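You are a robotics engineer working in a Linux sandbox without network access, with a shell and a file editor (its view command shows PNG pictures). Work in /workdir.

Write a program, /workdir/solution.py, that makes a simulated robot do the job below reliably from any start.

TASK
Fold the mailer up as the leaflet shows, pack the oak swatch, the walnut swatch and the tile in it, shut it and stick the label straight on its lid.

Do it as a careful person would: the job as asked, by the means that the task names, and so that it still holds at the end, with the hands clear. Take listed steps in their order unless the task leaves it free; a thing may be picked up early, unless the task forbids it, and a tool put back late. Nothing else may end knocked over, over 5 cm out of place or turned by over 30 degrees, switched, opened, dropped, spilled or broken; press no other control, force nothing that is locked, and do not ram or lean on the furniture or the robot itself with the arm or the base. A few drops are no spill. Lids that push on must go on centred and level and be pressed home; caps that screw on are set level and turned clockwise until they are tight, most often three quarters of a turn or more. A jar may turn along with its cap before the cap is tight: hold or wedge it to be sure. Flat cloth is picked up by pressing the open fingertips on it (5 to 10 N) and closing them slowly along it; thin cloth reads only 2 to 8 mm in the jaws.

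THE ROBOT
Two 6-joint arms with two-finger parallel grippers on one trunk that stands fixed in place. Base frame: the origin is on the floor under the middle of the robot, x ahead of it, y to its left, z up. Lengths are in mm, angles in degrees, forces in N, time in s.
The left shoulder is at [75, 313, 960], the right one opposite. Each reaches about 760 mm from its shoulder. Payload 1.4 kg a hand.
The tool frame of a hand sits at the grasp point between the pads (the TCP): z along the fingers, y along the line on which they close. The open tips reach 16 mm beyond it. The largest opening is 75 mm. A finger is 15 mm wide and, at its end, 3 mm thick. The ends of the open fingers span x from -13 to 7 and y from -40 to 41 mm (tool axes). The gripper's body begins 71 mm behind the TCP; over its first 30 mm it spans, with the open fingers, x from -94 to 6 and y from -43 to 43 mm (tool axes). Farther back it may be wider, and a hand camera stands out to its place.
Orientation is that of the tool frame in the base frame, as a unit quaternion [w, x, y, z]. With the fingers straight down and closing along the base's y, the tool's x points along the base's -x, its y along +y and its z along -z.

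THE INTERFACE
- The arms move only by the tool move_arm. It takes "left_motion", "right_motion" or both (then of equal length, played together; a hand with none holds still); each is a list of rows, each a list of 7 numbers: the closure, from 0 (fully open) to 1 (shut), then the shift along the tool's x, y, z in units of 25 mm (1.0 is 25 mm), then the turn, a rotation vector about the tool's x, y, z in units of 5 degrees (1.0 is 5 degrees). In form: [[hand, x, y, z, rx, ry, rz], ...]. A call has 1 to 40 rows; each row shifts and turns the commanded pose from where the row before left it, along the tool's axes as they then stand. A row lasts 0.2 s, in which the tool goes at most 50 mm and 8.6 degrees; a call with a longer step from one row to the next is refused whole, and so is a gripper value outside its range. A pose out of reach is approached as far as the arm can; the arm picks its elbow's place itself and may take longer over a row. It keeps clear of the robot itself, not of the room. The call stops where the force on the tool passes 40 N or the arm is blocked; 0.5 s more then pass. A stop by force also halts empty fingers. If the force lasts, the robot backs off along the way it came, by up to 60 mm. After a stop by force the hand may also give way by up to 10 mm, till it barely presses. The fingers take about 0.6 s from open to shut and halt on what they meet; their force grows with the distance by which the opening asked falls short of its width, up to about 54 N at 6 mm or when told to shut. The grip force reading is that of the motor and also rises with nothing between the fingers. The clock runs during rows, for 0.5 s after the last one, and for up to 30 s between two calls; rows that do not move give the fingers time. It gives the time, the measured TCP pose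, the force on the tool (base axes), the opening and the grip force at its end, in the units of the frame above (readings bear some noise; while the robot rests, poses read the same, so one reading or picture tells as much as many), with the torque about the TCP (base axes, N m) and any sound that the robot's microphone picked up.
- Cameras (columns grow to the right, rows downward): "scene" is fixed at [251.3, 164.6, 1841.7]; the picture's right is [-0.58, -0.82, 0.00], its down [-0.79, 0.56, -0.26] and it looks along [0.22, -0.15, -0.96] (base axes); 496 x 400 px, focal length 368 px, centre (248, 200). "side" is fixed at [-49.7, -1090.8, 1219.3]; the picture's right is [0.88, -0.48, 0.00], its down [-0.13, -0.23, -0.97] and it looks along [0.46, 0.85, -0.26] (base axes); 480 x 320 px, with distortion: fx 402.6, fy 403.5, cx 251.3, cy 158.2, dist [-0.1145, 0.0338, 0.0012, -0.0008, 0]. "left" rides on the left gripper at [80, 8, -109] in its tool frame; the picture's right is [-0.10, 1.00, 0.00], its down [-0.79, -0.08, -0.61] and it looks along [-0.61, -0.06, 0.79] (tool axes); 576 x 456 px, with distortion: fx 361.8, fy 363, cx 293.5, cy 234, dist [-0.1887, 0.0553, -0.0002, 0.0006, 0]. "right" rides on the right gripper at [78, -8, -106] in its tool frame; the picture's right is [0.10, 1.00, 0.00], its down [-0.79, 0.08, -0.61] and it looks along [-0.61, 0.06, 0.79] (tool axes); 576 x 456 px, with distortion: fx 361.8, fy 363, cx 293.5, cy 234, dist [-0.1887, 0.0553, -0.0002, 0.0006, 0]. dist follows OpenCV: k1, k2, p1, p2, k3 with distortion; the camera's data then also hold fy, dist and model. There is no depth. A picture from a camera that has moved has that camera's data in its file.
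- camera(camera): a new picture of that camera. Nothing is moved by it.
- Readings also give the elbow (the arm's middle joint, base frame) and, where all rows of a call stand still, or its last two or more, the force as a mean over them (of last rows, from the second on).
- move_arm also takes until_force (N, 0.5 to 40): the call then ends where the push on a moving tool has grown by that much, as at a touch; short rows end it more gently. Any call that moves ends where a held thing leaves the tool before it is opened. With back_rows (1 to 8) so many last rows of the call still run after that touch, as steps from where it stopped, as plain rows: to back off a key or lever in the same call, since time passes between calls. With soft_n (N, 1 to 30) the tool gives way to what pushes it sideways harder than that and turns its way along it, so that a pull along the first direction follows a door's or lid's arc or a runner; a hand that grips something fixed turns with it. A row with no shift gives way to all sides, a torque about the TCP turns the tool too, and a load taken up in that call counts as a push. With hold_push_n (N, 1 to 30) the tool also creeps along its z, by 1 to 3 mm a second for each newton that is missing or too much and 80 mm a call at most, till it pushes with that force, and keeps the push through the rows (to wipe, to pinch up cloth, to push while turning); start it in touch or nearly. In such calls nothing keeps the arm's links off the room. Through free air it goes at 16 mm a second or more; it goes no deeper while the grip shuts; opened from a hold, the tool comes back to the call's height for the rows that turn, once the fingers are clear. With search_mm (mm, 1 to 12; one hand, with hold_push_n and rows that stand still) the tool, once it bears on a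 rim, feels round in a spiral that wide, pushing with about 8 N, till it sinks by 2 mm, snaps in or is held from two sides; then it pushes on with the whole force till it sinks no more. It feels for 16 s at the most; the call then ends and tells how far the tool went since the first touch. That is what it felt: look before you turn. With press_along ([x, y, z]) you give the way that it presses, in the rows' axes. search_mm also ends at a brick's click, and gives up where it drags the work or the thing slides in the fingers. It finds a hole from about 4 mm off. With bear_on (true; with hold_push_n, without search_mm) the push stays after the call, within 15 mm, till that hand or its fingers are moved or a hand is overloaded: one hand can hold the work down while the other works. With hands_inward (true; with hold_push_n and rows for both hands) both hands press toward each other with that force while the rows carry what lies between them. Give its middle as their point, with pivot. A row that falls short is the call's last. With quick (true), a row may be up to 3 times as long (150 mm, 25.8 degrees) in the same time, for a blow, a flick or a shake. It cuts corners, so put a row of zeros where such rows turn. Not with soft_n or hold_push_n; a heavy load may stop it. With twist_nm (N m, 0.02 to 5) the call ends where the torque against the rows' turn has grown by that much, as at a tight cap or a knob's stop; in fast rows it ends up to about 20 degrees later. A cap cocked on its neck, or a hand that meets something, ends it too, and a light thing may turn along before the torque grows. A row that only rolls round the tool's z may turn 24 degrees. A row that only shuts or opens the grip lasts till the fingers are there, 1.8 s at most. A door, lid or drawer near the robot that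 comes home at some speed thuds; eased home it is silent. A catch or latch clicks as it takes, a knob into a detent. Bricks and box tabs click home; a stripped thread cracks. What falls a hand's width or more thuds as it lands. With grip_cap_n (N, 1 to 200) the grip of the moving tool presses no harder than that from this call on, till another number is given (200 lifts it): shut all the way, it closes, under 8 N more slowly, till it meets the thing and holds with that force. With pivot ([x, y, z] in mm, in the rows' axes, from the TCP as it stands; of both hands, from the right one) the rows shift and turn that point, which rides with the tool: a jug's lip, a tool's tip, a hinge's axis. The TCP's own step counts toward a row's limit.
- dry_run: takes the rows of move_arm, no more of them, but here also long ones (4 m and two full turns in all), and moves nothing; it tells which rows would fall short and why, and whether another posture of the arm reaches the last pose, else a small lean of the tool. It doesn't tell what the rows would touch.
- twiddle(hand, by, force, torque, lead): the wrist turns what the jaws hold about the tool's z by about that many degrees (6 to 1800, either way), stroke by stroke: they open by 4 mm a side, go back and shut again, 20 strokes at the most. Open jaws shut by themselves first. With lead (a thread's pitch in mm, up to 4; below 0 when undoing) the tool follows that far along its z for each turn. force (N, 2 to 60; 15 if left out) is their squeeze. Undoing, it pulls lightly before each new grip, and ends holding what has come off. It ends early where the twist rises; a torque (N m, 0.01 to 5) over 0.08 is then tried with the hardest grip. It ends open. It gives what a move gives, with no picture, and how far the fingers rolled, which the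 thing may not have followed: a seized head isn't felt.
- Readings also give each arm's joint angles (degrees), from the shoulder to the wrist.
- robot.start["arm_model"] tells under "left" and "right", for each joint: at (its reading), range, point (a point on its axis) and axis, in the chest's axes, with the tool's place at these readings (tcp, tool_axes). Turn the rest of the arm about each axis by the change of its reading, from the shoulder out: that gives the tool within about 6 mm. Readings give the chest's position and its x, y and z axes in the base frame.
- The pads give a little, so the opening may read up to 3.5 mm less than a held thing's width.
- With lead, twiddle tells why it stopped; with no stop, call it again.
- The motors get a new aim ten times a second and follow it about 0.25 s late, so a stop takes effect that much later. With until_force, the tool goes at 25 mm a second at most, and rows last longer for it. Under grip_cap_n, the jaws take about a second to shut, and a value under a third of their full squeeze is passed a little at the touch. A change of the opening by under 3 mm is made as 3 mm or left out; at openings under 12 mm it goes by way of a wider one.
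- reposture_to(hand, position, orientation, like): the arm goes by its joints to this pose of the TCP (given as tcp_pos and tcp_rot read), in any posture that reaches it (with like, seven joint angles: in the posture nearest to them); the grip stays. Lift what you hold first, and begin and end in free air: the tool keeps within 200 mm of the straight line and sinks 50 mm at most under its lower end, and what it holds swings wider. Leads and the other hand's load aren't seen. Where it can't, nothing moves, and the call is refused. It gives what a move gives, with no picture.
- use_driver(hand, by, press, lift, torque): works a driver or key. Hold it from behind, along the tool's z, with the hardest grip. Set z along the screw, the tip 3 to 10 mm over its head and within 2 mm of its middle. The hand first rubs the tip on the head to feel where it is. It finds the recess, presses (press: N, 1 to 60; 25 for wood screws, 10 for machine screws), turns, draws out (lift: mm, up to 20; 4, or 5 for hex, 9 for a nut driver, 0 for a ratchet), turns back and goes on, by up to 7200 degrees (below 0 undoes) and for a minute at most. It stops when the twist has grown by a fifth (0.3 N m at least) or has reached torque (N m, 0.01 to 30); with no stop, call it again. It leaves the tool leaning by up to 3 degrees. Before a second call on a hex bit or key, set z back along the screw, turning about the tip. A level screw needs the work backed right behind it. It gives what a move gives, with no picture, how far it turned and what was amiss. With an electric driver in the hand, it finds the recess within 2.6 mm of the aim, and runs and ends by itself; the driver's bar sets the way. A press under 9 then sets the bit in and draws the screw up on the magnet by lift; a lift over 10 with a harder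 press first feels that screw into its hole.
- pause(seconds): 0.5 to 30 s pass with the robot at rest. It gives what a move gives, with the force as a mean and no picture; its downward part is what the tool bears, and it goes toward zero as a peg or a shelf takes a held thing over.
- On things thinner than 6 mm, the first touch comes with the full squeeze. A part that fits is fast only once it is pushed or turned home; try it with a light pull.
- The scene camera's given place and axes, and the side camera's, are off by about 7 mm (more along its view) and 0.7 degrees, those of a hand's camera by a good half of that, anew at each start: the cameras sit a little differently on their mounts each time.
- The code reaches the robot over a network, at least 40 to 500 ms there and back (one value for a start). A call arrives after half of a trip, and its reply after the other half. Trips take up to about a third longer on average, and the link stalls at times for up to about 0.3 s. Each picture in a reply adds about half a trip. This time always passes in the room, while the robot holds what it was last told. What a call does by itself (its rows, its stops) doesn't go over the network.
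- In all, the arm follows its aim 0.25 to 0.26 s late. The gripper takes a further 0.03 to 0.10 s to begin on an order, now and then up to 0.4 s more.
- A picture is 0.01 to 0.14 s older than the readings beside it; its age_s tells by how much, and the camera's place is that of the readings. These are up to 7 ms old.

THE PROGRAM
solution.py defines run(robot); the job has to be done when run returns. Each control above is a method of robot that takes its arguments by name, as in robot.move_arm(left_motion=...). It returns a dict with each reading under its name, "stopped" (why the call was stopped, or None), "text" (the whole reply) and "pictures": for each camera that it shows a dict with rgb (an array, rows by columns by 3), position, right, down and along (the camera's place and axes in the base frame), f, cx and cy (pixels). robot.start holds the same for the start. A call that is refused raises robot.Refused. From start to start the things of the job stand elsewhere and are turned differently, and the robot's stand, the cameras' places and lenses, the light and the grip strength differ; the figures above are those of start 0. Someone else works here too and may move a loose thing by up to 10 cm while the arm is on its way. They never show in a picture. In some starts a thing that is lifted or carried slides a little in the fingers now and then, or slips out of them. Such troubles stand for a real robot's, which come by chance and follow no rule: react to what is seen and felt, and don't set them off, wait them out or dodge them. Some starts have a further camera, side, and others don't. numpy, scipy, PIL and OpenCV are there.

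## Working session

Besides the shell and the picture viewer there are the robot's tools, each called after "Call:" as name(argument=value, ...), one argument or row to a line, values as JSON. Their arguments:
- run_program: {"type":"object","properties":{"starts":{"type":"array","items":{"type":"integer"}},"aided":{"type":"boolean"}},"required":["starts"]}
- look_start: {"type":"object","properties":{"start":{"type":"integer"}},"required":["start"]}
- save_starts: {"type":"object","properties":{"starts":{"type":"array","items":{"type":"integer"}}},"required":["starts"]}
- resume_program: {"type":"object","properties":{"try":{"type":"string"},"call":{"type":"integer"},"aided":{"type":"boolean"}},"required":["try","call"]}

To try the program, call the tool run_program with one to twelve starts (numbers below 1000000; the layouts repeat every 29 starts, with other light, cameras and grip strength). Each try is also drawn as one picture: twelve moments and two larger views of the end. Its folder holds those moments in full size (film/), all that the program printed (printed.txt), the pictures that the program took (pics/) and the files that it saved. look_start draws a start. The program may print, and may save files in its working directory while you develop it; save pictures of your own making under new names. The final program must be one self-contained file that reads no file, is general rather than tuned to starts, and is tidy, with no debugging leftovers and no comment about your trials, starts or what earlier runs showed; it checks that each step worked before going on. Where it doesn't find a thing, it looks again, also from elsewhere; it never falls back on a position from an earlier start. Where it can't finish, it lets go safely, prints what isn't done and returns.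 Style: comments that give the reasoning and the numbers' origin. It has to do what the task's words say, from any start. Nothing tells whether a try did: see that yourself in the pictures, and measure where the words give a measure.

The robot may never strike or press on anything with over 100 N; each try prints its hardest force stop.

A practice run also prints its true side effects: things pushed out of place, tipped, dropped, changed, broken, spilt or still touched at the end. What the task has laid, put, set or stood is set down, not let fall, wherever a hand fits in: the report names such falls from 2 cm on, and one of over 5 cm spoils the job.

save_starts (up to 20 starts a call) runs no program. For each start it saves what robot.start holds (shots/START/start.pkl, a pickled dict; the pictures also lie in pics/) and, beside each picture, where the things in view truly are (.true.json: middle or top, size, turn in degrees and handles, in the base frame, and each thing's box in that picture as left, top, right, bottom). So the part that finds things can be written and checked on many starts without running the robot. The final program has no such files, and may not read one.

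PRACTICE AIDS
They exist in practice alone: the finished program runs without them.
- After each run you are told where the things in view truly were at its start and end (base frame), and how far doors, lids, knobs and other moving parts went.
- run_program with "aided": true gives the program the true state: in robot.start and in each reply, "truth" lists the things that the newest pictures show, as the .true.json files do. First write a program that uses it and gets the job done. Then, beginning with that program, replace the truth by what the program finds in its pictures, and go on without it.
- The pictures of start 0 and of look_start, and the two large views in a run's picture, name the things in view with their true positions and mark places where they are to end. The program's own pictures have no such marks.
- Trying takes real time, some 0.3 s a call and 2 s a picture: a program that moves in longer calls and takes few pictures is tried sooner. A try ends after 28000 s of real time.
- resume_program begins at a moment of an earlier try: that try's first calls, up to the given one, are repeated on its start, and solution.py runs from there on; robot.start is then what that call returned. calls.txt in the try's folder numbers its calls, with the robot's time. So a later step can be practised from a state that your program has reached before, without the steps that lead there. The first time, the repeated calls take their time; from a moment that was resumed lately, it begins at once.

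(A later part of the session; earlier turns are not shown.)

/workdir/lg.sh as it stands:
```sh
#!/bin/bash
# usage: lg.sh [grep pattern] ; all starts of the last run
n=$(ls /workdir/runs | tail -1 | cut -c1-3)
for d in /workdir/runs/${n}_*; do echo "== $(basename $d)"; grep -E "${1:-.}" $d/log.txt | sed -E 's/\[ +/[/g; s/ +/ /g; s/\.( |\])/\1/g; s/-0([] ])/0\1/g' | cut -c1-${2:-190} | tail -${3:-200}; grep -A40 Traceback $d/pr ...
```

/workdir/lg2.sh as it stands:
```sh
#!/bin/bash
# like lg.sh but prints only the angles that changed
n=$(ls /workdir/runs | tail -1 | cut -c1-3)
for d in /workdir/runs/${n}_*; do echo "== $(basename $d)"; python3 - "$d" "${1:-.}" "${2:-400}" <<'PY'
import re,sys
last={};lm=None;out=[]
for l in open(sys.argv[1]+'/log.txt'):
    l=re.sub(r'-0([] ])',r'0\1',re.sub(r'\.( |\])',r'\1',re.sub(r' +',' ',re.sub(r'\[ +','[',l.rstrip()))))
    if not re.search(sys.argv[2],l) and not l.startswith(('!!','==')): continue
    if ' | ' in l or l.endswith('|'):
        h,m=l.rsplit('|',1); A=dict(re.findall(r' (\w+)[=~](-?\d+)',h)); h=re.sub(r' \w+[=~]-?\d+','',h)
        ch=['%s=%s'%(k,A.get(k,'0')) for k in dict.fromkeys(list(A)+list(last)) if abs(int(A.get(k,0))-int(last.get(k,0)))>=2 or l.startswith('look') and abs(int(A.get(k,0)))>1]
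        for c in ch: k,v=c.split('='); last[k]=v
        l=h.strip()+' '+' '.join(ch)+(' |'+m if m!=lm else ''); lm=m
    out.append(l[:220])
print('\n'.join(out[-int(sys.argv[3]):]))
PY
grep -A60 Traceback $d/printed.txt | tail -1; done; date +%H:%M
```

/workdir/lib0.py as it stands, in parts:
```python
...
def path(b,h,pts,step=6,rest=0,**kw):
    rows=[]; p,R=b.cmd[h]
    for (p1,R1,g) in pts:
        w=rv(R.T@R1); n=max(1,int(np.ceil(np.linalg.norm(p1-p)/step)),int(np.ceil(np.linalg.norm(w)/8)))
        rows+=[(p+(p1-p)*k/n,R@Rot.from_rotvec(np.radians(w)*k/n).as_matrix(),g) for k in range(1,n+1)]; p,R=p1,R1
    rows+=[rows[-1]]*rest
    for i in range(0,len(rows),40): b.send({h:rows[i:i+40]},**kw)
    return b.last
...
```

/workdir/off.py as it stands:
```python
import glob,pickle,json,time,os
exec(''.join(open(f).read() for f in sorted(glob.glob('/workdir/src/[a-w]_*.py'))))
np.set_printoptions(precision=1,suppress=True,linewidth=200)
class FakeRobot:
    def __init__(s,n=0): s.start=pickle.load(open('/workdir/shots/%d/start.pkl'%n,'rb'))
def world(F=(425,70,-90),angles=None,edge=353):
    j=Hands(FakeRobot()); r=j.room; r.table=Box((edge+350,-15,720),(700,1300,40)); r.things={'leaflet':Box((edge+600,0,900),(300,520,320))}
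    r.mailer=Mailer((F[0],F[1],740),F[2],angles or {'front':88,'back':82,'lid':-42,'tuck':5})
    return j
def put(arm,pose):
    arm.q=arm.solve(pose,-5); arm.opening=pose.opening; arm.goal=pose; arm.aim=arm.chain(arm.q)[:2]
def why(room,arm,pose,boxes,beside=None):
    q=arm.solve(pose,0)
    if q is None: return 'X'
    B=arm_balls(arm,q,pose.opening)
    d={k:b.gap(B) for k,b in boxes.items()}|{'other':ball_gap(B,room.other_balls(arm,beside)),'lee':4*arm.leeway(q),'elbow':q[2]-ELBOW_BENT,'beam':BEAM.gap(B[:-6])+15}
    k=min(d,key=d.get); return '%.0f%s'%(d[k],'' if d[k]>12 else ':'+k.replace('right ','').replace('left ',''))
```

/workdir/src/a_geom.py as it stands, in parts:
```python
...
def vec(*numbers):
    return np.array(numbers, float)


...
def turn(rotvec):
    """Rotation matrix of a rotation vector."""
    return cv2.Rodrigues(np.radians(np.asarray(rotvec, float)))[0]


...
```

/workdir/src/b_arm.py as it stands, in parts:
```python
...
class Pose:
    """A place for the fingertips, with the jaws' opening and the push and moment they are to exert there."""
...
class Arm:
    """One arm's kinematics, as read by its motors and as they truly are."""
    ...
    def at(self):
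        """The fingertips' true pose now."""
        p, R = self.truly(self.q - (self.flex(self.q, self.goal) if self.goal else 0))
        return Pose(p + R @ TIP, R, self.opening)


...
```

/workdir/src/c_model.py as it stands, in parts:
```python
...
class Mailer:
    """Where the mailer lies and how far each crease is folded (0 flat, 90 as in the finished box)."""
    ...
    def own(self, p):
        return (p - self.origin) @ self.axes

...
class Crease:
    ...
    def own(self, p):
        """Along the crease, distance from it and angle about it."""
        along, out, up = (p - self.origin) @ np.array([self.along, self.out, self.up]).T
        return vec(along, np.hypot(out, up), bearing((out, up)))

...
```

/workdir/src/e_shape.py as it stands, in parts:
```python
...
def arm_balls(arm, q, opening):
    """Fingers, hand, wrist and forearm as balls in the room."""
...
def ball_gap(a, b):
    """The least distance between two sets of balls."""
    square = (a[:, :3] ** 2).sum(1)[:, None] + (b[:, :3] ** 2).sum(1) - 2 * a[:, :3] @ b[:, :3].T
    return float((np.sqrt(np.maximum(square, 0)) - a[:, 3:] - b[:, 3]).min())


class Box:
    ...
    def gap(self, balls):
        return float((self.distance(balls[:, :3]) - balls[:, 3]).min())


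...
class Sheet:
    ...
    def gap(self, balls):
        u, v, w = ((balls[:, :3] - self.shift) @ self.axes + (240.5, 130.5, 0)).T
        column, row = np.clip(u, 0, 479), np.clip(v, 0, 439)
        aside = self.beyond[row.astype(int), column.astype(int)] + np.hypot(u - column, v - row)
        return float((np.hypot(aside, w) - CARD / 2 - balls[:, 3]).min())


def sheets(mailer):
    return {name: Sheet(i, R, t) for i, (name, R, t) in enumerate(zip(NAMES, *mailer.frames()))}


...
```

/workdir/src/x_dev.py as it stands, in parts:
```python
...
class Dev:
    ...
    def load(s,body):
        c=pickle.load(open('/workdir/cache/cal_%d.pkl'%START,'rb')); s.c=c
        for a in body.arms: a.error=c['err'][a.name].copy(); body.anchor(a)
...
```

Call:
resume_program(
  try="051_start0",
  call=501,
  aided=true,
)

```text
start 0: the program ran to its end; ended at 968 s after 28 calls; force stops 0; side effects: none; picture: runs/052_start0/film.png
truly, at the start (base frame, mm): mailer middle [438.0, -3.0, 741.0], turned -88.0 degrees; oak swatch middle [640.0, 194.0, 748.0], turned 129.0 degrees; mailer inside top [442.0, -2.0, 743.0], turned -88.0 degrees; walnut swatch middle [683.0, 360.0, 748.0], turned 10.0 degrees; tile middle [446.0, 298.0, 748.0], turned 61.0 degrees; label middle [642.0, -330.0, 815.0], turned -105.0 degrees; mailer front wall middle [350.0, -5.0, 741.0], turned to -0.0 degrees (shut 90.0, open 0.0); mailer right front ear middle [355.0, -120.0, 741.0], turned to -0.0 degrees (shut 90.0, open 0.0); mailer left front ear middle [348.0, 110.0, 741.0], turned to -0.0 degrees (shut 90.0, open 0.0); mailer right outer wall middle [442.0, -127.0, 741.0], turned to -0.0 degrees (shut 90.0, open 0.0); mailer right wall top middle [443.0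, -162.0, 741.0], turned to 0.0 degrees (shut 90.0, open 0.0); mailer right inner wall middle [444.0, -197.0, 741.0], turned to 0.0 degrees (shut 90.0, open 0.0); mailer left outer wall middle [434.0, 122.0, 741.0], turned to -0.0 degrees (shut 90.0, open 0.0); mailer back wall middle [526.0, 0.0, 741.0], turned to -0.0 degrees (shut 90.0, open 0.0); mailer right back ear middle [528.0, -115.0, 741.0], turned to 0.0 degrees (shut 90.0, open 0.0); mailer left wall top middle [433.0, 157.0, 741.0], turned to 0.0 degrees (shut 90.0, open 0.0)
truly, at the end (base frame, mm): oak swatch middle [424.0, 64.0, 751.0], turned -180.0 degrees; walnut swatch middle [431.0, -44.0, 751.0], turned 3.0 degrees; tile middle [426.0, 10.0, 751.0], turned 1.0 degrees; label middle [642.0, -330.0, 815.0], turned -105.0 degrees; mailer left wall top middle [419.0, 101.0, 804.0], turned to 92.2 degrees (shut 90.0, open 0.0); mailer left outer wall middle [419.0, 104.0, 773.0], turned to 89.6 degrees (shut 90.0, open 0.0); mailer right wall top middle [422.0, -80.0, 805.0], turned to 84.6 degrees (shut 90.0, open 0.0); mailer left inner wall middle [419.0, 97.0, 773.0], turned to 87.1 degrees (shut 90.0, open 0.0); mailer left lid wing middle [420.0, 92.0, 779.0], turned to 90.0 degrees (shut 90.0, open 0.0); mailer right outer wall middle [422.0, -83.0, 773.0], turned to 89.6 degrees (shut 90.0, open 0.0); mailer right inner wall middle [422.0, -76.0, 774.0], turned to 94.7 degrees (shut 90.0, open 0.0); mailer right lid wing middle [423.0, -72.0, 779.0], turned to 90.3 degrees (shut 90.0, open 0.0); mailer front wall middle [363.0, 9.0, 773.0], turned to 89.2 degrees (shut 90.0, open 0.0); mailer tuck flap middle [366.0, 9.0, 772.0], turned to 88.5 degrees (shut 90.0, open 0.0); mailer lid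 middle [421.0, 10.0, 802.0], turned to 91.1 degrees (shut 90.0, open 0.0); mailer back wall middle [476.0, 11.0, 773.0], turned to 91.2 degrees (shut 90.0, open 0.0)
truly, parts that move: mailer front wall turns from 90 (shut) to 0 (open) degrees: -0 at the start, -0 to 90.2 on the way, 89.2 at the end; mailer right front ear turns from 90 (shut) to 0 (open) degrees: -0 at the start, -0 to -0 on the way, -0 at the end; mailer left front ear turns from 90 (shut) to 0 (open) degrees: -0 at the start, -0 to -0 on the way, -0 at the end; mailer right outer wall turns from 90 (shut) to 0 (open) degrees: -0 at the start, -0 to 89.7 on the way, 89.6 at the end; mailer right wall top turns from 90 (shut) to 0 (open) degrees: 0 at the start, 0 to 84.6 on the way, 84.6 at the end; mailer right inner wall turns from 90 (shut) to 0 (open) degrees: 0 at the start, 0 to 94.7 on the way, 94.7 at the end; mailer left outer wall turns from 90 (shut) to 0 (open) degrees: -0 at the start, -0 to 89.6 on the way, 89.6 at the end; mailer back wall turns from 90 (shut) to 0 (open) degrees: -0 at the start, -0 to 91.2 on the way, 91.2 at the end
```

```bash
cd /workdir && ./lg2.sh 'look|fold_|shut|lift|settled' 90
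```

```text
== 052_start0
#503 settled r [90 -25 78] e[2 -1 0] F[0 1 1] o0 F=90 B=90 RFe=90 LFe=90 RBe=90 LBe=90 Ro=90 Lo=90 Rt=85 Lt=92 Ri=95 Li=87 lid=-6 tuck=81 Rw=90 Lw=90 | 408 9 741 y-91 t0
#507 settled l [-8 39 157] e[0 0 -2] F[0 1 0] o75 
#508 shut_lid l [-6 -34 123] e[3 4 4] F[-1 1 0] o75 lid=42
#510 settled l [-7 -36 120] e[2 2 1] F[1 2 2] o75 lid=44
#511 shut_lid l [-9 -31 117] e[0 -5 -1] F[2 5 1] o49 lid=48 tuck=84 | 403 9 741 y-89 t0
#512 shut_lid l [-10 -29 104] e[-2 -16 -10] F[0 0 1] o27 lid=58 tuck=121 | 406 10 741 y-89 t0
#514 settled l [-10 -14 112] e[-1 -1 -2] F[1 -1 1] o26 lid=53 tuck=118 | 418 9 741 y-90 t0
#515 shut_lid l [-7 -20 94] e[1 7 8] F[0 0 3] o26 lid=64 tuck=115 | 425 8 741 y-90 t0
#518 settled l [-9 -25 85] e[-1 1 -1] F[2 0 2] o26 lid=70 tuck=104
#519 shut_lid l [-15 -54 80] e[-6 -6 -6] F[0 -1 1] o62 lid=79 tuck=99 | 420 10 741 y-89 t0
#520 shut_lid l [-13 -60 65] e[-5 -2 -2] F[2 3 1] o73 lid=90 tuck=89
#521 shut_lid l [-14 -60 64] e[-5 -2 -3] F[1 1 10] o73 
#523 lift_off l [-15 -58 129] e[-1 1 -5] F[1 0 -1] o73 
#524 lift_off r [113 -61 67] e[2 -2 -3] F[0 -1 -3] o0 
look F=89 B=91 RFe=90 LFe=90 RBe=90 LBe=90 Ro=90 Lo=90 Rt=85 Lt=92 Ri=95 Li=87 lid=91 tuck=88 Rw=90 Lw=90
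look F=89 B=91 RFe=90 LFe=90 RBe=90 LBe=90 Ro=90 Lo=90 Rt=85 Lt=92 Ri=95 Li=87 lid=91 tuck=88 Rw=90 Lw=90
== saved shut at call 529 t 968.0
02:37
```

```bash
cd /workdir && cat > t.py <<'E'
from off import *
import sys
for run,lo,hi in(('052_start0',502,524),('051_start0',504,520)):
  for n in range(lo,hi):
    f='runs/%s/st/%d.pkl'%(run,n)
    if not os.path.exists(f): continue
    d=pickle.load(open(f,'rb')); out=[]
    m=d['things']['mailer']; (o,y),(o2,y2)=d['c']['true'],d['c']['mine']
    M=Mailer(o2+turn(Z*(y2-y))@(vec(*m['centre'][:2],740)-o),m['yaw']+y2-y,d['ang'])
    A=[]
    for x in d['arms']:
        a=Arm(x['name']); a.__dict__.update(x); a.goal=Pose(**x['goal']); A.append(a)
    R=A[1]; P=R.at(); BR=arm_balls(R,R.q,0); BL=arm_balls(A[0],A[0].q,A[0].opening)
    S=sheets(M)
    print(n,'R tip',M.own(P.p),'corner',M.own(P.p+7*P.R[:,0]),'gapL %.0f wing %.0f lid %.0f tuck %.0f'%(ball_gap(BR,BL),S['right wing'].gap(BR),S['lid'].gap(BR),S['tuck'].gap(BR)),round(d['ang']['lid']),round(d['ang']['tuck']),m['centre'],m['yaw'])
E
python3 t.py
```

```text
502 R tip [ 90.1 -24.7 108. ] corner [ 93.3 -25.9 101.9] gapL 374 wing 28 lid 80 tuck 48 -6 81 [408.0, 9.0, 741.0] -91.0
503 R tip [ 89.8 -25.   78.5] corner [ 93.  -26.2  72.3] gapL 380 wing 33 lid 71 tuck 39 -6 81 [408.0, 9.0, 741.0] -91.0
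504 R tip [110.6 -59.5  30.2] corner [114.2 -61.8  24.7] gapL 403 wing 45 lid 85 tuck 78 -6 81 [408.0, 9.0, 741.0] -91.0
505 R tip [110.4 -58.8  30.6] corner [114. -61.  25.] gapL 139 wing 45 lid 85 tuck 77 -6 81 [408.0, 9.0, 741.0] -91.0
506 R tip [110.4 -58.8  30.6] corner [114. -61.  25.] gapL 117 wing 45 lid 85 tuck 77 -6 81 [408.0, 9.0, 741.0] -91.0
507 R tip [110.4 -58.8  30.6] corner [114. -61.  25.] gapL 116 wing 45 lid 85 tuck 77 -6 81 [408.0, 9.0, 741.0] -91.0
508 R tip [110.4 -58.8  30.6] corner [114. -61.  25.] gapL 75 wing 33 lid 35 tuck 30 42 80 [408.0, 9.0, 741.0] -91.0
509 R tip [110.4 -58.8  30.6] corner [114. -61.  25.] gapL 75 wing 33 lid 35 tuck 30 42 80 [408.0, 9.0, 741.0] -91.0
510 R tip [110.4 -58.8  30.6] corner [114. -61.  25.] gapL 74 wing 33 lid 33 tuck 31 44 80 [408.0, 9.0, 741.0] -91.0
511 R tip [108.8 -57.2  30.6] corner [112.4 -59.6  25. ] gapL 72 wing 31 lid 29 tuck 31 48 84 [403.0, 9.0, 741.0] -89.0
512 R tip [109.3 -60.6  30.6] corner [112.8 -63.   25. ] gapL 56 wing 34 lid 31 tuck 35 58 121 [406.0, 10.0, 741.0] -89.0
513 R tip [110.3 -67.7  30.6] corner [113.9 -70.   25. ] gapL 56 wing 36 lid 33 tuck 38 54 119 [415.0, 10.0, 741.0] -90.0
514 R tip [109.3 -70.7  30.6] corner [112.9 -73.   25. ] gapL 56 wing 36 lid 33 tuck 38 53 118 [418.0, 9.0, 741.0] -90.0
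515 R tip [108.3 -77.7  30.6] corner [111.9 -80.   25. ] gapL 45 wing 41 lid 39 tuck 43 64 115 [425.0, 8.0, 741.0] -90.0
516 R tip [108.3 -77.7  30.6] corner [111.9 -80.   25. ] gapL 45 wing 41 lid 40 tuck 44 66 113 [425.0, 8.0, 741.0] -90.0
517 R tip [108.3 -77.7  30.6] corner [111.9 -80.   25. ] gapL 45 wing 41 lid 40 tuck 45 68 109 [425.0, 8.0, 741.0] -90.0
518 R tip [108.3 -77.7  30.6] corner [111.9 -80.   25. ] gapL 45 wing 41 lid 40 tuck 43 70 104 [425.0, 8.0, 741.0] -90.0
519 R tip [109.5 -74.3  30.6] corner [113.1 -76.7  25. ] gapL 55 wing 41 lid 41 tuck 38 79 99 [420.0, 10.0, 741.0] -89.0
520 R tip [109.5 -74.3  30.6] corner [113.1 -76.7  25. ] gapL 51 wing 39 lid 37 tuck 35 90 89 [420.0, 10.0, 741.0] -89.0
521 R tip [109.5 -74.3  30.6] corner [113.1 -76.7  25. ] gapL 52 wing 39 lid 37 tuck 35 91 88 [420.0, 10.0, 741.0] -89.0
523 R tip [109.5 -74.3  30.6] corner [113.1 -76.7  25. ] gapL 85 wing 39 lid 37 tuck 35 91 88 [420.0, 10.0, 741.0] -89.0
504 R tip [ 88.7 -25.5  75.8] corner [ 91.8 -26.6  69.6] gapL 380 wing 33 lid 70 tuck 39 -6 81 [408.0, 9.0, 741.0] -91.0
505 R tip [ 86.6 -24.4  77.4] corner [ 89.7 -25.5  71.2] gapL 378 wing 31 lid 69 tuck 37 -6 81 [408.0, 9.0, 741.0] -91.0
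506 R tip [104.  -47.9  40.8] corner [107.5 -49.9  35.1] gapL 397 wing 40 lid 80 tuck 66 -6 81 [408.0, 9.0, 741.0] -91.0
507 R tip [105.1 -49.5  39.3] corner [108.6 -51.5  33.6] gapL 131 wing 40 lid 80 tuck 68 -6 81 [408.0, 9.0, 741.0] -91.0
508 R tip [105.1 -49.5  39.3] corner [108.6 -51.5  33.6] gapL 108 wing 40 lid 80 tuck 68 -6 81 [408.0, 9.0, 741.0] -91.0
509 R tip [105.2 -49.8  38.7] corner [108.7 -51.8  33. ] gapL 108 wing 41 lid 80 tuck 68 -6 81 [408.0, 9.0, 741.0] -91.0
510 R tip [104.8 -50.5  38.5] corner [108.3 -52.5  32.8] gapL 75 wing 31 lid 30 tuck 30 43 81 [408.0, 9.0, 741.0] -91.0
511 R tip [103.9 -51.3  38.5] corner [107.4 -53.4  32.8] gapL 72 wing 31 lid 29 tuck 30 44 81 [407.0, 9.0, 741.0] -90.0
512 R tip [103.9 -50.3  38.5] corner [107.4 -52.4  32.8] gapL 72 wing 30 lid 29 tuck 30 44 81 [406.0, 9.0, 741.0] -90.0
514 R tip [103.1 -45.1  38.5] corner [106.6 -47.3  32.8] gapL 68 wing 28 lid 25 tuck 29 44 92 [399.0, 9.0, 741.0] -89.0
516 R tip [103.1 -47.1  38.5] corner [106.5 -49.3  32.8] gapL 53 wing 25 lid 28 tuck 31 54 111 [401.0, 9.0, 741.0] -89.0
517 R tip [104.8 -48.5  38.5] corner [108.3 -50.5  32.8] gapL 54 wing 27 lid 28 tuck 32 53 109 [406.0, 9.0, 741.0] -91.0
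518 R tip [105.7 -49.6  38.5] corner [109.2 -51.6  32.8] gapL 55 wing 30 lid 28 tuck 33 51 108 [409.0, 9.0, 741.0] -92.0
```

```bash
cd /workdir && ls && wc -l src/* && cat src/a_geom.py src/b_arm.py
```

```text
avg.py
cache
cal.py
cal2.py
e1.py
e10.py
e11.py
e12.py
e13.py
e14.py
e15.py
e16.py
e17.py
e18.py
e19.py
e2.py
e20.py
e21.py
e22.py
e23.py
e24.py
e25.py
e26.py
e27.py
e28.py
e29.py
e3.py
e4.py
e5.py
e6.py
e7.py
e8.py
e9.py
kin.py
last.sh
lg.sh
lg2.sh
lib0.py
mk.sh
mock.py
mont.py
off.py
p1.py
p2.py
pics
runs
shots
solution.py
src
start0
t.py
v
   67 src/a_geom.py
  275 src/b_arm.py
  173 src/c_model.py
  227 src/d_vision.py
  184 src/e_shape.py
  100 src/g_hands.py
  177 src/h_move.py
  174 src/i_fold.py
   44 src/j_pack.py
  130 src/k_shut.py
  108 src/x_dev.py
 1659 total
import numpy as np
import cv2
from scipy.optimize import least_squares

# ---------------------------------------------------------------- geometry
# Lengths in mm, angles in degrees, forces in N.

X, Y, Z = np.eye(3)


class Trouble(Exception):
    """A step that could not be done."""


def vec(*numbers):
    return np.array(numbers, float)


def norm(v):
    return float(np.linalg.norm(v))


def unit(v):
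    return np.asarray(v, float) / norm(v)


def sin(angle):
    return np.sin(np.radians(angle))


def cos(angle):
    return np.cos(np.radians(angle))


def bearing(v):
    return float(np.degrees(np.arctan2(v[1], v[0])))


def wrap(angle, period=360):
    return (angle + period / 2) % period - period / 2


def turn(rotvec):
    """Rotation matrix of a rotation vector."""
    return cv2.Rodrigues(np.radians(np.asarray(rotvec, float)))[0]


def rotvec(R):
    """Rotation vector of a matrix (by way of the quaternion, which stays exact for small turns)."""
    v = vec(R[2, 1] - R[1, 2], R[0, 2] - R[2, 0], R[1, 0] - R[0, 1])
    angle = np.arctan2(norm(v), np.trace(R) - 1)
    if angle > 3:
        return np.degrees(cv2.Rodrigues(R)[0].ravel())
    return np.degrees(angle) * v / max(norm(v), 1e-12)


def from_quaternion(q):
    half = np.degrees(np.arctan2(norm(q[1:]), q[0]))
    return turn(2 * half * np.array(q[1:]) / max(norm(q[1:]), 1e-12))


def tool(heading, tilt=0, lean=0):
    """Tool axes, fingers down, with the camera behind and the jaws closing across the heading.

    tilt swings the tips toward the heading, lean swings them to its left (along the jaws)."""
    return turn(Z * heading) @ turn(X * lean) @ turn(-Y * tilt) @ np.diag([-1.0, 1.0, -1.0])


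# ---------------------------------------------------------------- the arms

# Link lengths and joint ranges as robot.start["arm_model"] gives them.
UPPER_ARM, FOREARM, WRIST, HAND, CRANK = 264.0, (245.0, 60.0), 74.0, 166.3, 44.0
JOINT_RANGE = np.array([[-148, 173], [-88, 118], [15, 175], [-88, 88], [2, 178], [-118, 118]], float)
JOINT_STIFFNESS = np.radians([80, 80, 80, 12, 12, 12])    # N m a degree, from push against sag
LOAD_FLEX = 1.3                 # a link's give under a push, against that fitted for its own weight
TIP = vec(0, 0, 16)             # the middle between the fingertips, from the TCP
TIP_HALF = 7.0                  # half a fingertip's width
FULL_OPENING = 75.0

# What the readings are off by, found anew in every run: joint zeros (6), give of the links under
# their weight (6), turn (3) and shift (3) of the shoulder, turn (3) and shift (3) of the camera.
ERROR_USUAL = np.r_[np.zeros(6), 0, .05, .05, .5, .7, 0, 0, -1, 0, 0, 0, 4, np.zeros(6)]
ERROR_SPREAD = np.r_[1, 1, 1, 3, 3, 3, .01, .1, .1, .4, .5, .01, .7, .7, .7, 12, 8, 8, .4, .4, .4, 5, 5, 7]


class Pose:
    """A place for the fingertips, with the jaws' opening and the push and moment they are to exert there."""

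    def __init__(self, p, R, opening=0.0, push=(0, 0, 0), moment=(0, 0, 0)):
        self.p, self.R, self.opening = np.array(p, float), R, opening
        self.push, self.moment = np.array(push, float), np.array(moment, float)

    def but(self, shift=(0, 0, 0), opening=None, push=(0, 0, 0), moment=(0, 0, 0)):
        return Pose(self.p + shift, self.R, self.opening if opening is None else opening, push, moment)

    def back(self, distance, opening=None):
        return self.but(-distance * self.R[:, 2], opening)

    def swung(self, centre, turned):
        """This pose turned about a point by a rotation vector."""
        R = turn(turned)
        return Pose(centre + R @ (self.p - centre), R @ self.R, self.opening)

    def toward(self, other, t):
        p, opening, push, moment = (getattr(self, name) * (1 - t) + getattr(other, name) * t
                                    for name in ("p", "opening", "push", "moment"))
        return Pose(p, self.R @ turn(t * rotvec(self.R.T @ other.R)), opening, push, moment)


class Arm:
    """One arm's kinematics, as read by its motors and as they truly are."""

    def __init__(self, name):
        self.name = name
        self.side = 1 if name == "left" else -1
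        self.shoulder = vec(60, 300 * self.side, 960)
        self.error = ERROR_USUAL.copy()
        self.q = None           # joint readings
        self.aim = None         # TCP pose last commanded
        self.goal = None        # the Pose that this was meant to give
        self.trim = np.zeros(6)  # added to the joints' aim against friction and load
        self.opening = FULL_OPENING

    def home(self):
        """Out of the other arm's and the scene camera's way."""
        return Pose((290, self.side * 360, 930), tool(-self.side * 20, 10))

    def outward(self, p):
        """The heading from the shoulder to p, and how far that is."""
        return bearing(p - self.shoulder), norm((p - self.shoulder)[:2])

    def chain(self, q):
        """TCP, tool axes and each joint's point and axis."""
        s = -self.side
        R, p = np.eye(3), self.shoulder
        links = (vec(20, 0, 0), Z * UPPER_ARM, vec(FOREARM[0], 0, FOREARM[1]), X * WRIST, X * 0,
                 vec(HAND, 0, -CRANK))
        points, axes = [], []
        for axis, angle, link in zip((s * Z, Y, Y, Y, -s * Z, s * X), q - vec(0, 0, 90, 0, 90, 0), links):
            points.append(p)
            axes.append(R @ axis)
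            R = R @ turn(axis * angle)
            p = p + R @ link
        return p, R @ np.array([-Z, Y, X]).T, np.array(points), np.array(axes)

    def joints(self, p, R):
        """Joint angles that put the TCP there, elbow up; None if it is too far."""
        z = R[:, 2]
        centre = p - HAND * z - CRANK * R[:, 0] - self.shoulder
        swing = bearing(centre)
        out, across = vec(cos(swing), sin(swing), 0), vec(-sin(swing), cos(swing), 0)
        link = z - across * (z @ across)
        if norm(link) < 1e-3:
            return None
        link = unit(link)
        wrist = centre - WRIST * link
        reach, fore = vec(wrist @ out - 20, wrist[2]), norm(FOREARM)
        d = norm(reach)
        if not 60 < d < UPPER_ARM + fore - 0.01:
            return None
        at_shoulder = np.degrees(np.arccos((UPPER_ARM ** 2 + d * d - fore ** 2) / (2 * UPPER_ARM * d)))
        at_elbow = np.degrees(np.arccos((UPPER_ARM ** 2 + fore ** 2 - d * d) / (2 * UPPER_ARM * fore)))
        lift = 90 - bearing(reach) - at_shoulder
        elbow = 180 + bearing(FOREARM) - at_elbow
        pitch = wrap(bearing((link @ out, -link[2])) - lift - elbow + 90)
        yaw = bearing((z @ link, z @ across))
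        rest = np.cross(across, link)
        roll = bearing((rest @ R[:, 0], np.cross(rest, R[:, 0]) @ z))
        s = -self.side
        return vec(s * swing, lift, elbow, pitch, 90 - s * yaw, s * roll)

    def weight_torques(self, q):
        """N m on each joint from about a kilogram each at the elbow, the wrist and the hand."""
        p, R, points, axes = self.chain(q)
        masses = ((points[2], 12, 2), (points[3], 10, 3), (p - R @ vec(CRANK, 0, 90), 9, 6))
        torques = np.zeros(6)
        for place, weight, count in masses:
            torques[:count] += (np.cross(place - points, -Z * weight) * axes).sum(1)[:count] / 1000
        return torques

    def truly(self, q, error=None, torques=None):
        """Where the TCP and the tool axes truly are at these readings."""
        e = self.error if error is None else error
        torques = self.weight_torques(q) if torques is None else torques
        p, R = self.chain(q + e[:6] + e[6:12] * torques)[:2]
        tilt, middle = turn(e[12:15]), vec(400, 0, 800)
        return middle + tilt @ (p - middle) + e[15:18], tilt @ R

    def solve(self, pose, spare=1.0):
        """The readings at which the fingertips truly are at the pose; None if out of reach."""
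        e = self.error
        tilt, middle = turn(e[12:15]), vec(400, 0, 800)
        q = self.joints(middle + tilt.T @ (pose.p - pose.R @ TIP - e[15:18] - middle), tilt.T @ pose.R)
        if q is None:
            return None
        q = q - e[:6] - e[6:12] * self.weight_torques(q)
        return q if self.leeway(q) >= spare else None

    @staticmethod
    def leeway(q):
        return float(min((q - JOINT_RANGE[:, 0]).min(), (JOINT_RANGE[:, 1] - q).min()))

    def load_torques(self, q, pose):
        """N m with which the joints exert the pose's push and moment."""
        p, R, points, axes = self.chain(q)
        return (np.cross(axes, p + R @ TIP - points) @ pose.push + axes @ pose.moment) / 1000

    def flex(self, q, pose):
        """Degrees by which the links give under that load, unseen by the motors."""
        return LOAD_FLEX * self.error[6:12] * self.load_torques(q, pose)

    def yielding(self, q, pose):
        """How far the soft joints must be aimed beyond q to exert that load."""
        return self.load_torques(q, pose) / JOINT_STIFFNESS + self.flex(q, pose)

    def at(self):
        """The fingertips' true pose now."""
        p, R = self.truly(self.q - (self.flex(self.q, self.goal) if self.goal else 0))
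        return Pose(p + R @ TIP, R, self.opening)


class Body:
    """Both arms: turns poses of the fingertips into rows and keeps track of the readings."""

    def __init__(self, robot):
        self.robot = robot
        self.left, self.right = self.arms = Arm("left"), Arm("right")
        self.read(robot.start)
        for arm in self.arms:
            self.anchor(arm)

    def other(self, arm):
        return self.right if arm is self.left else self.left

    def read(self, reply):
        self.reply = reply
        for arm in self.arms:
            arm.read_pose = np.array(reply[arm.name + "_tcp_pos"]), from_quaternion(reply[arm.name + "_tcp_rot"])
            arm.q = np.delete(reply[arm.name + "_joint angles"], 2)
            arm.opening = reply[arm.name + "_opening"]

    @staticmethod
    def anchor(arm):
        """Rows count from the last commanded pose; after a stop that is where the hand stands."""
        opening, arm.goal = arm.goal.opening if arm.goal else arm.opening, None
        arm.aim, arm.goal, arm.trim = arm.read_pose, arm.at().but(opening=opening), np.zeros(6)

    def play(self, tracks, rest=0, **options):
        """Send each arm through its list of (joint aims, opening). True if nothing stopped it."""
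        count = max(len(track) for track in tracks.values()) + rest
        for first in range(0, count, 40):
            motions = {}
            for arm, track in tracks.items():
                rows = motions[arm.name + "_motion"] = []
                for i in range(first, min(first + 40, count)):
                    q, opening = track[min(i, len(track) - 1)]
                    (p0, R0), (p1, R1) = arm.aim, arm.chain(q)[:2]
                    closure = float(np.clip(1 - opening / FULL_OPENING, 0, 1))
                    rows.append([closure, *(R0.T @ (p1 - p0) / 25).tolist(), *(rotvec(R0.T @ R1) / 5).tolist()])
                    arm.aim = p1, R1
            self.read(self.robot.move_arm(**motions, **options))
            short = [arm for arm in tracks
                     if any(arm.name in key and "out of reach" in key for key in self.reply)]
            if self.reply["stopped"] or short:
                for arm in self.arms if self.reply["stopped"] else short:
                    self.anchor(arm)
                return False
        return True

    def track(self, arm, poses, step):
        """Joint aims along straight lines through the poses, at most step mm a row."""
        track, here = [], arm.goal
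        q = arm.joints(*arm.aim)
        for goal in poses:
            count = int(np.ceil(max(1, norm(goal.p - here.p) / step, norm(rotvec(here.R.T @ goal.R)) / 7,
                                    norm(goal.push - here.push) / 5)))
            for i in range(1, count + 1):
                pose = here.toward(goal, i / count)
                aim = arm.solve(pose, spare=0)
                if aim is None:
                    raise Trouble("the %s hand can't reach %s" % (arm.name, np.round(pose.p)))
                aim = aim + arm.yielding(aim, pose) + arm.trim
                track += [(a, pose.opening) for a in self.between(arm, q, aim)]
                q = aim
            here = goal
        arm.goal = here
        return track

    @staticmethod
    def between(arm, q0, q1, step=45, angle=8):
        """Joint aims from q0 to q1, close enough for the limits of a row (50 mm, 8.6 degrees)."""
        count = 1
        while True:
            aims = [q0 + (q1 - q0) * i / count for i in range(count + 1)]
            poses = [arm.chain(q)[:2] for q in aims]
            worst = max(max(norm(b[0] - a[0]) / step, norm(rotvec(a[1].T @ b[1])) / angle)
                        for a, b in zip(poses, poses[1:]))
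            if worst <= 1:
                return aims[1:]
            count = max(count + 1, int(np.ceil(count * worst)))

    def move(self, arm, *poses, step=25, rest=0, **options):
        """Straight lines through the poses."""
        return self.play({arm: self.track(arm, poses, step)}, rest, **options)

    def move_both(self, goals, step=25, rest=0):
        """Straight lines for each arm, in step with each other."""
        tracks = {arm: self.track(arm, poses, step) for arm, poses in goals.items()}
        count = max(map(len, tracks.values()))
        return self.play({arm: [track[i * len(track) // count] for i in range(count)]
                          for arm, track in tracks.items()}, rest)

    def swing(self, arm, *poses, rest=0):
        """Through free air by the joints, which can't run into a joint's limit on the way."""
        q, track = arm.joints(*arm.aim), []
        for pose in poses:
            aim = arm.solve(pose, spare=0)
            if aim is None:
                raise Trouble("the %s hand can't reach %s" % (arm.name, np.round(pose.p)))
            track += [(a, pose.opening) for a in self.between(arm, q, aim)]
            q = aim
        arm.goal, arm.trim = poses[-1], np.zeros(6)
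        return self.play({arm: track}, rest)

    def settle(self, *arms, within=1.2, rounds=4, only=np.eye(3), most=25):
        """Aim beyond the goal by what friction and load keep the tips short of it; returns what is left.

        Tips that bear on something are only corrected along the given directions."""
        def miss(arm):
            return np.transpose(only) @ (only @ (arm.goal.p - arm.at().p))

        for _ in range(rounds):
            short = {arm: miss(arm) for arm in arms if norm(miss(arm)) > within}
            for arm, way in short.items():
                here = arm.at()
                wanted = arm.solve(Pose(here.p + way * min(1, most / norm(way)), arm.goal.R), spare=-3)
                now = arm.solve(here, spare=-3)
                if wanted is not None and now is not None:
                    arm.trim = arm.trim + wanted - now
            if not short or not self.move_both({arm: [arm.goal] for arm in short}, rest=1):
                break
        return max(norm(miss(arm)) for arm in arms)
```

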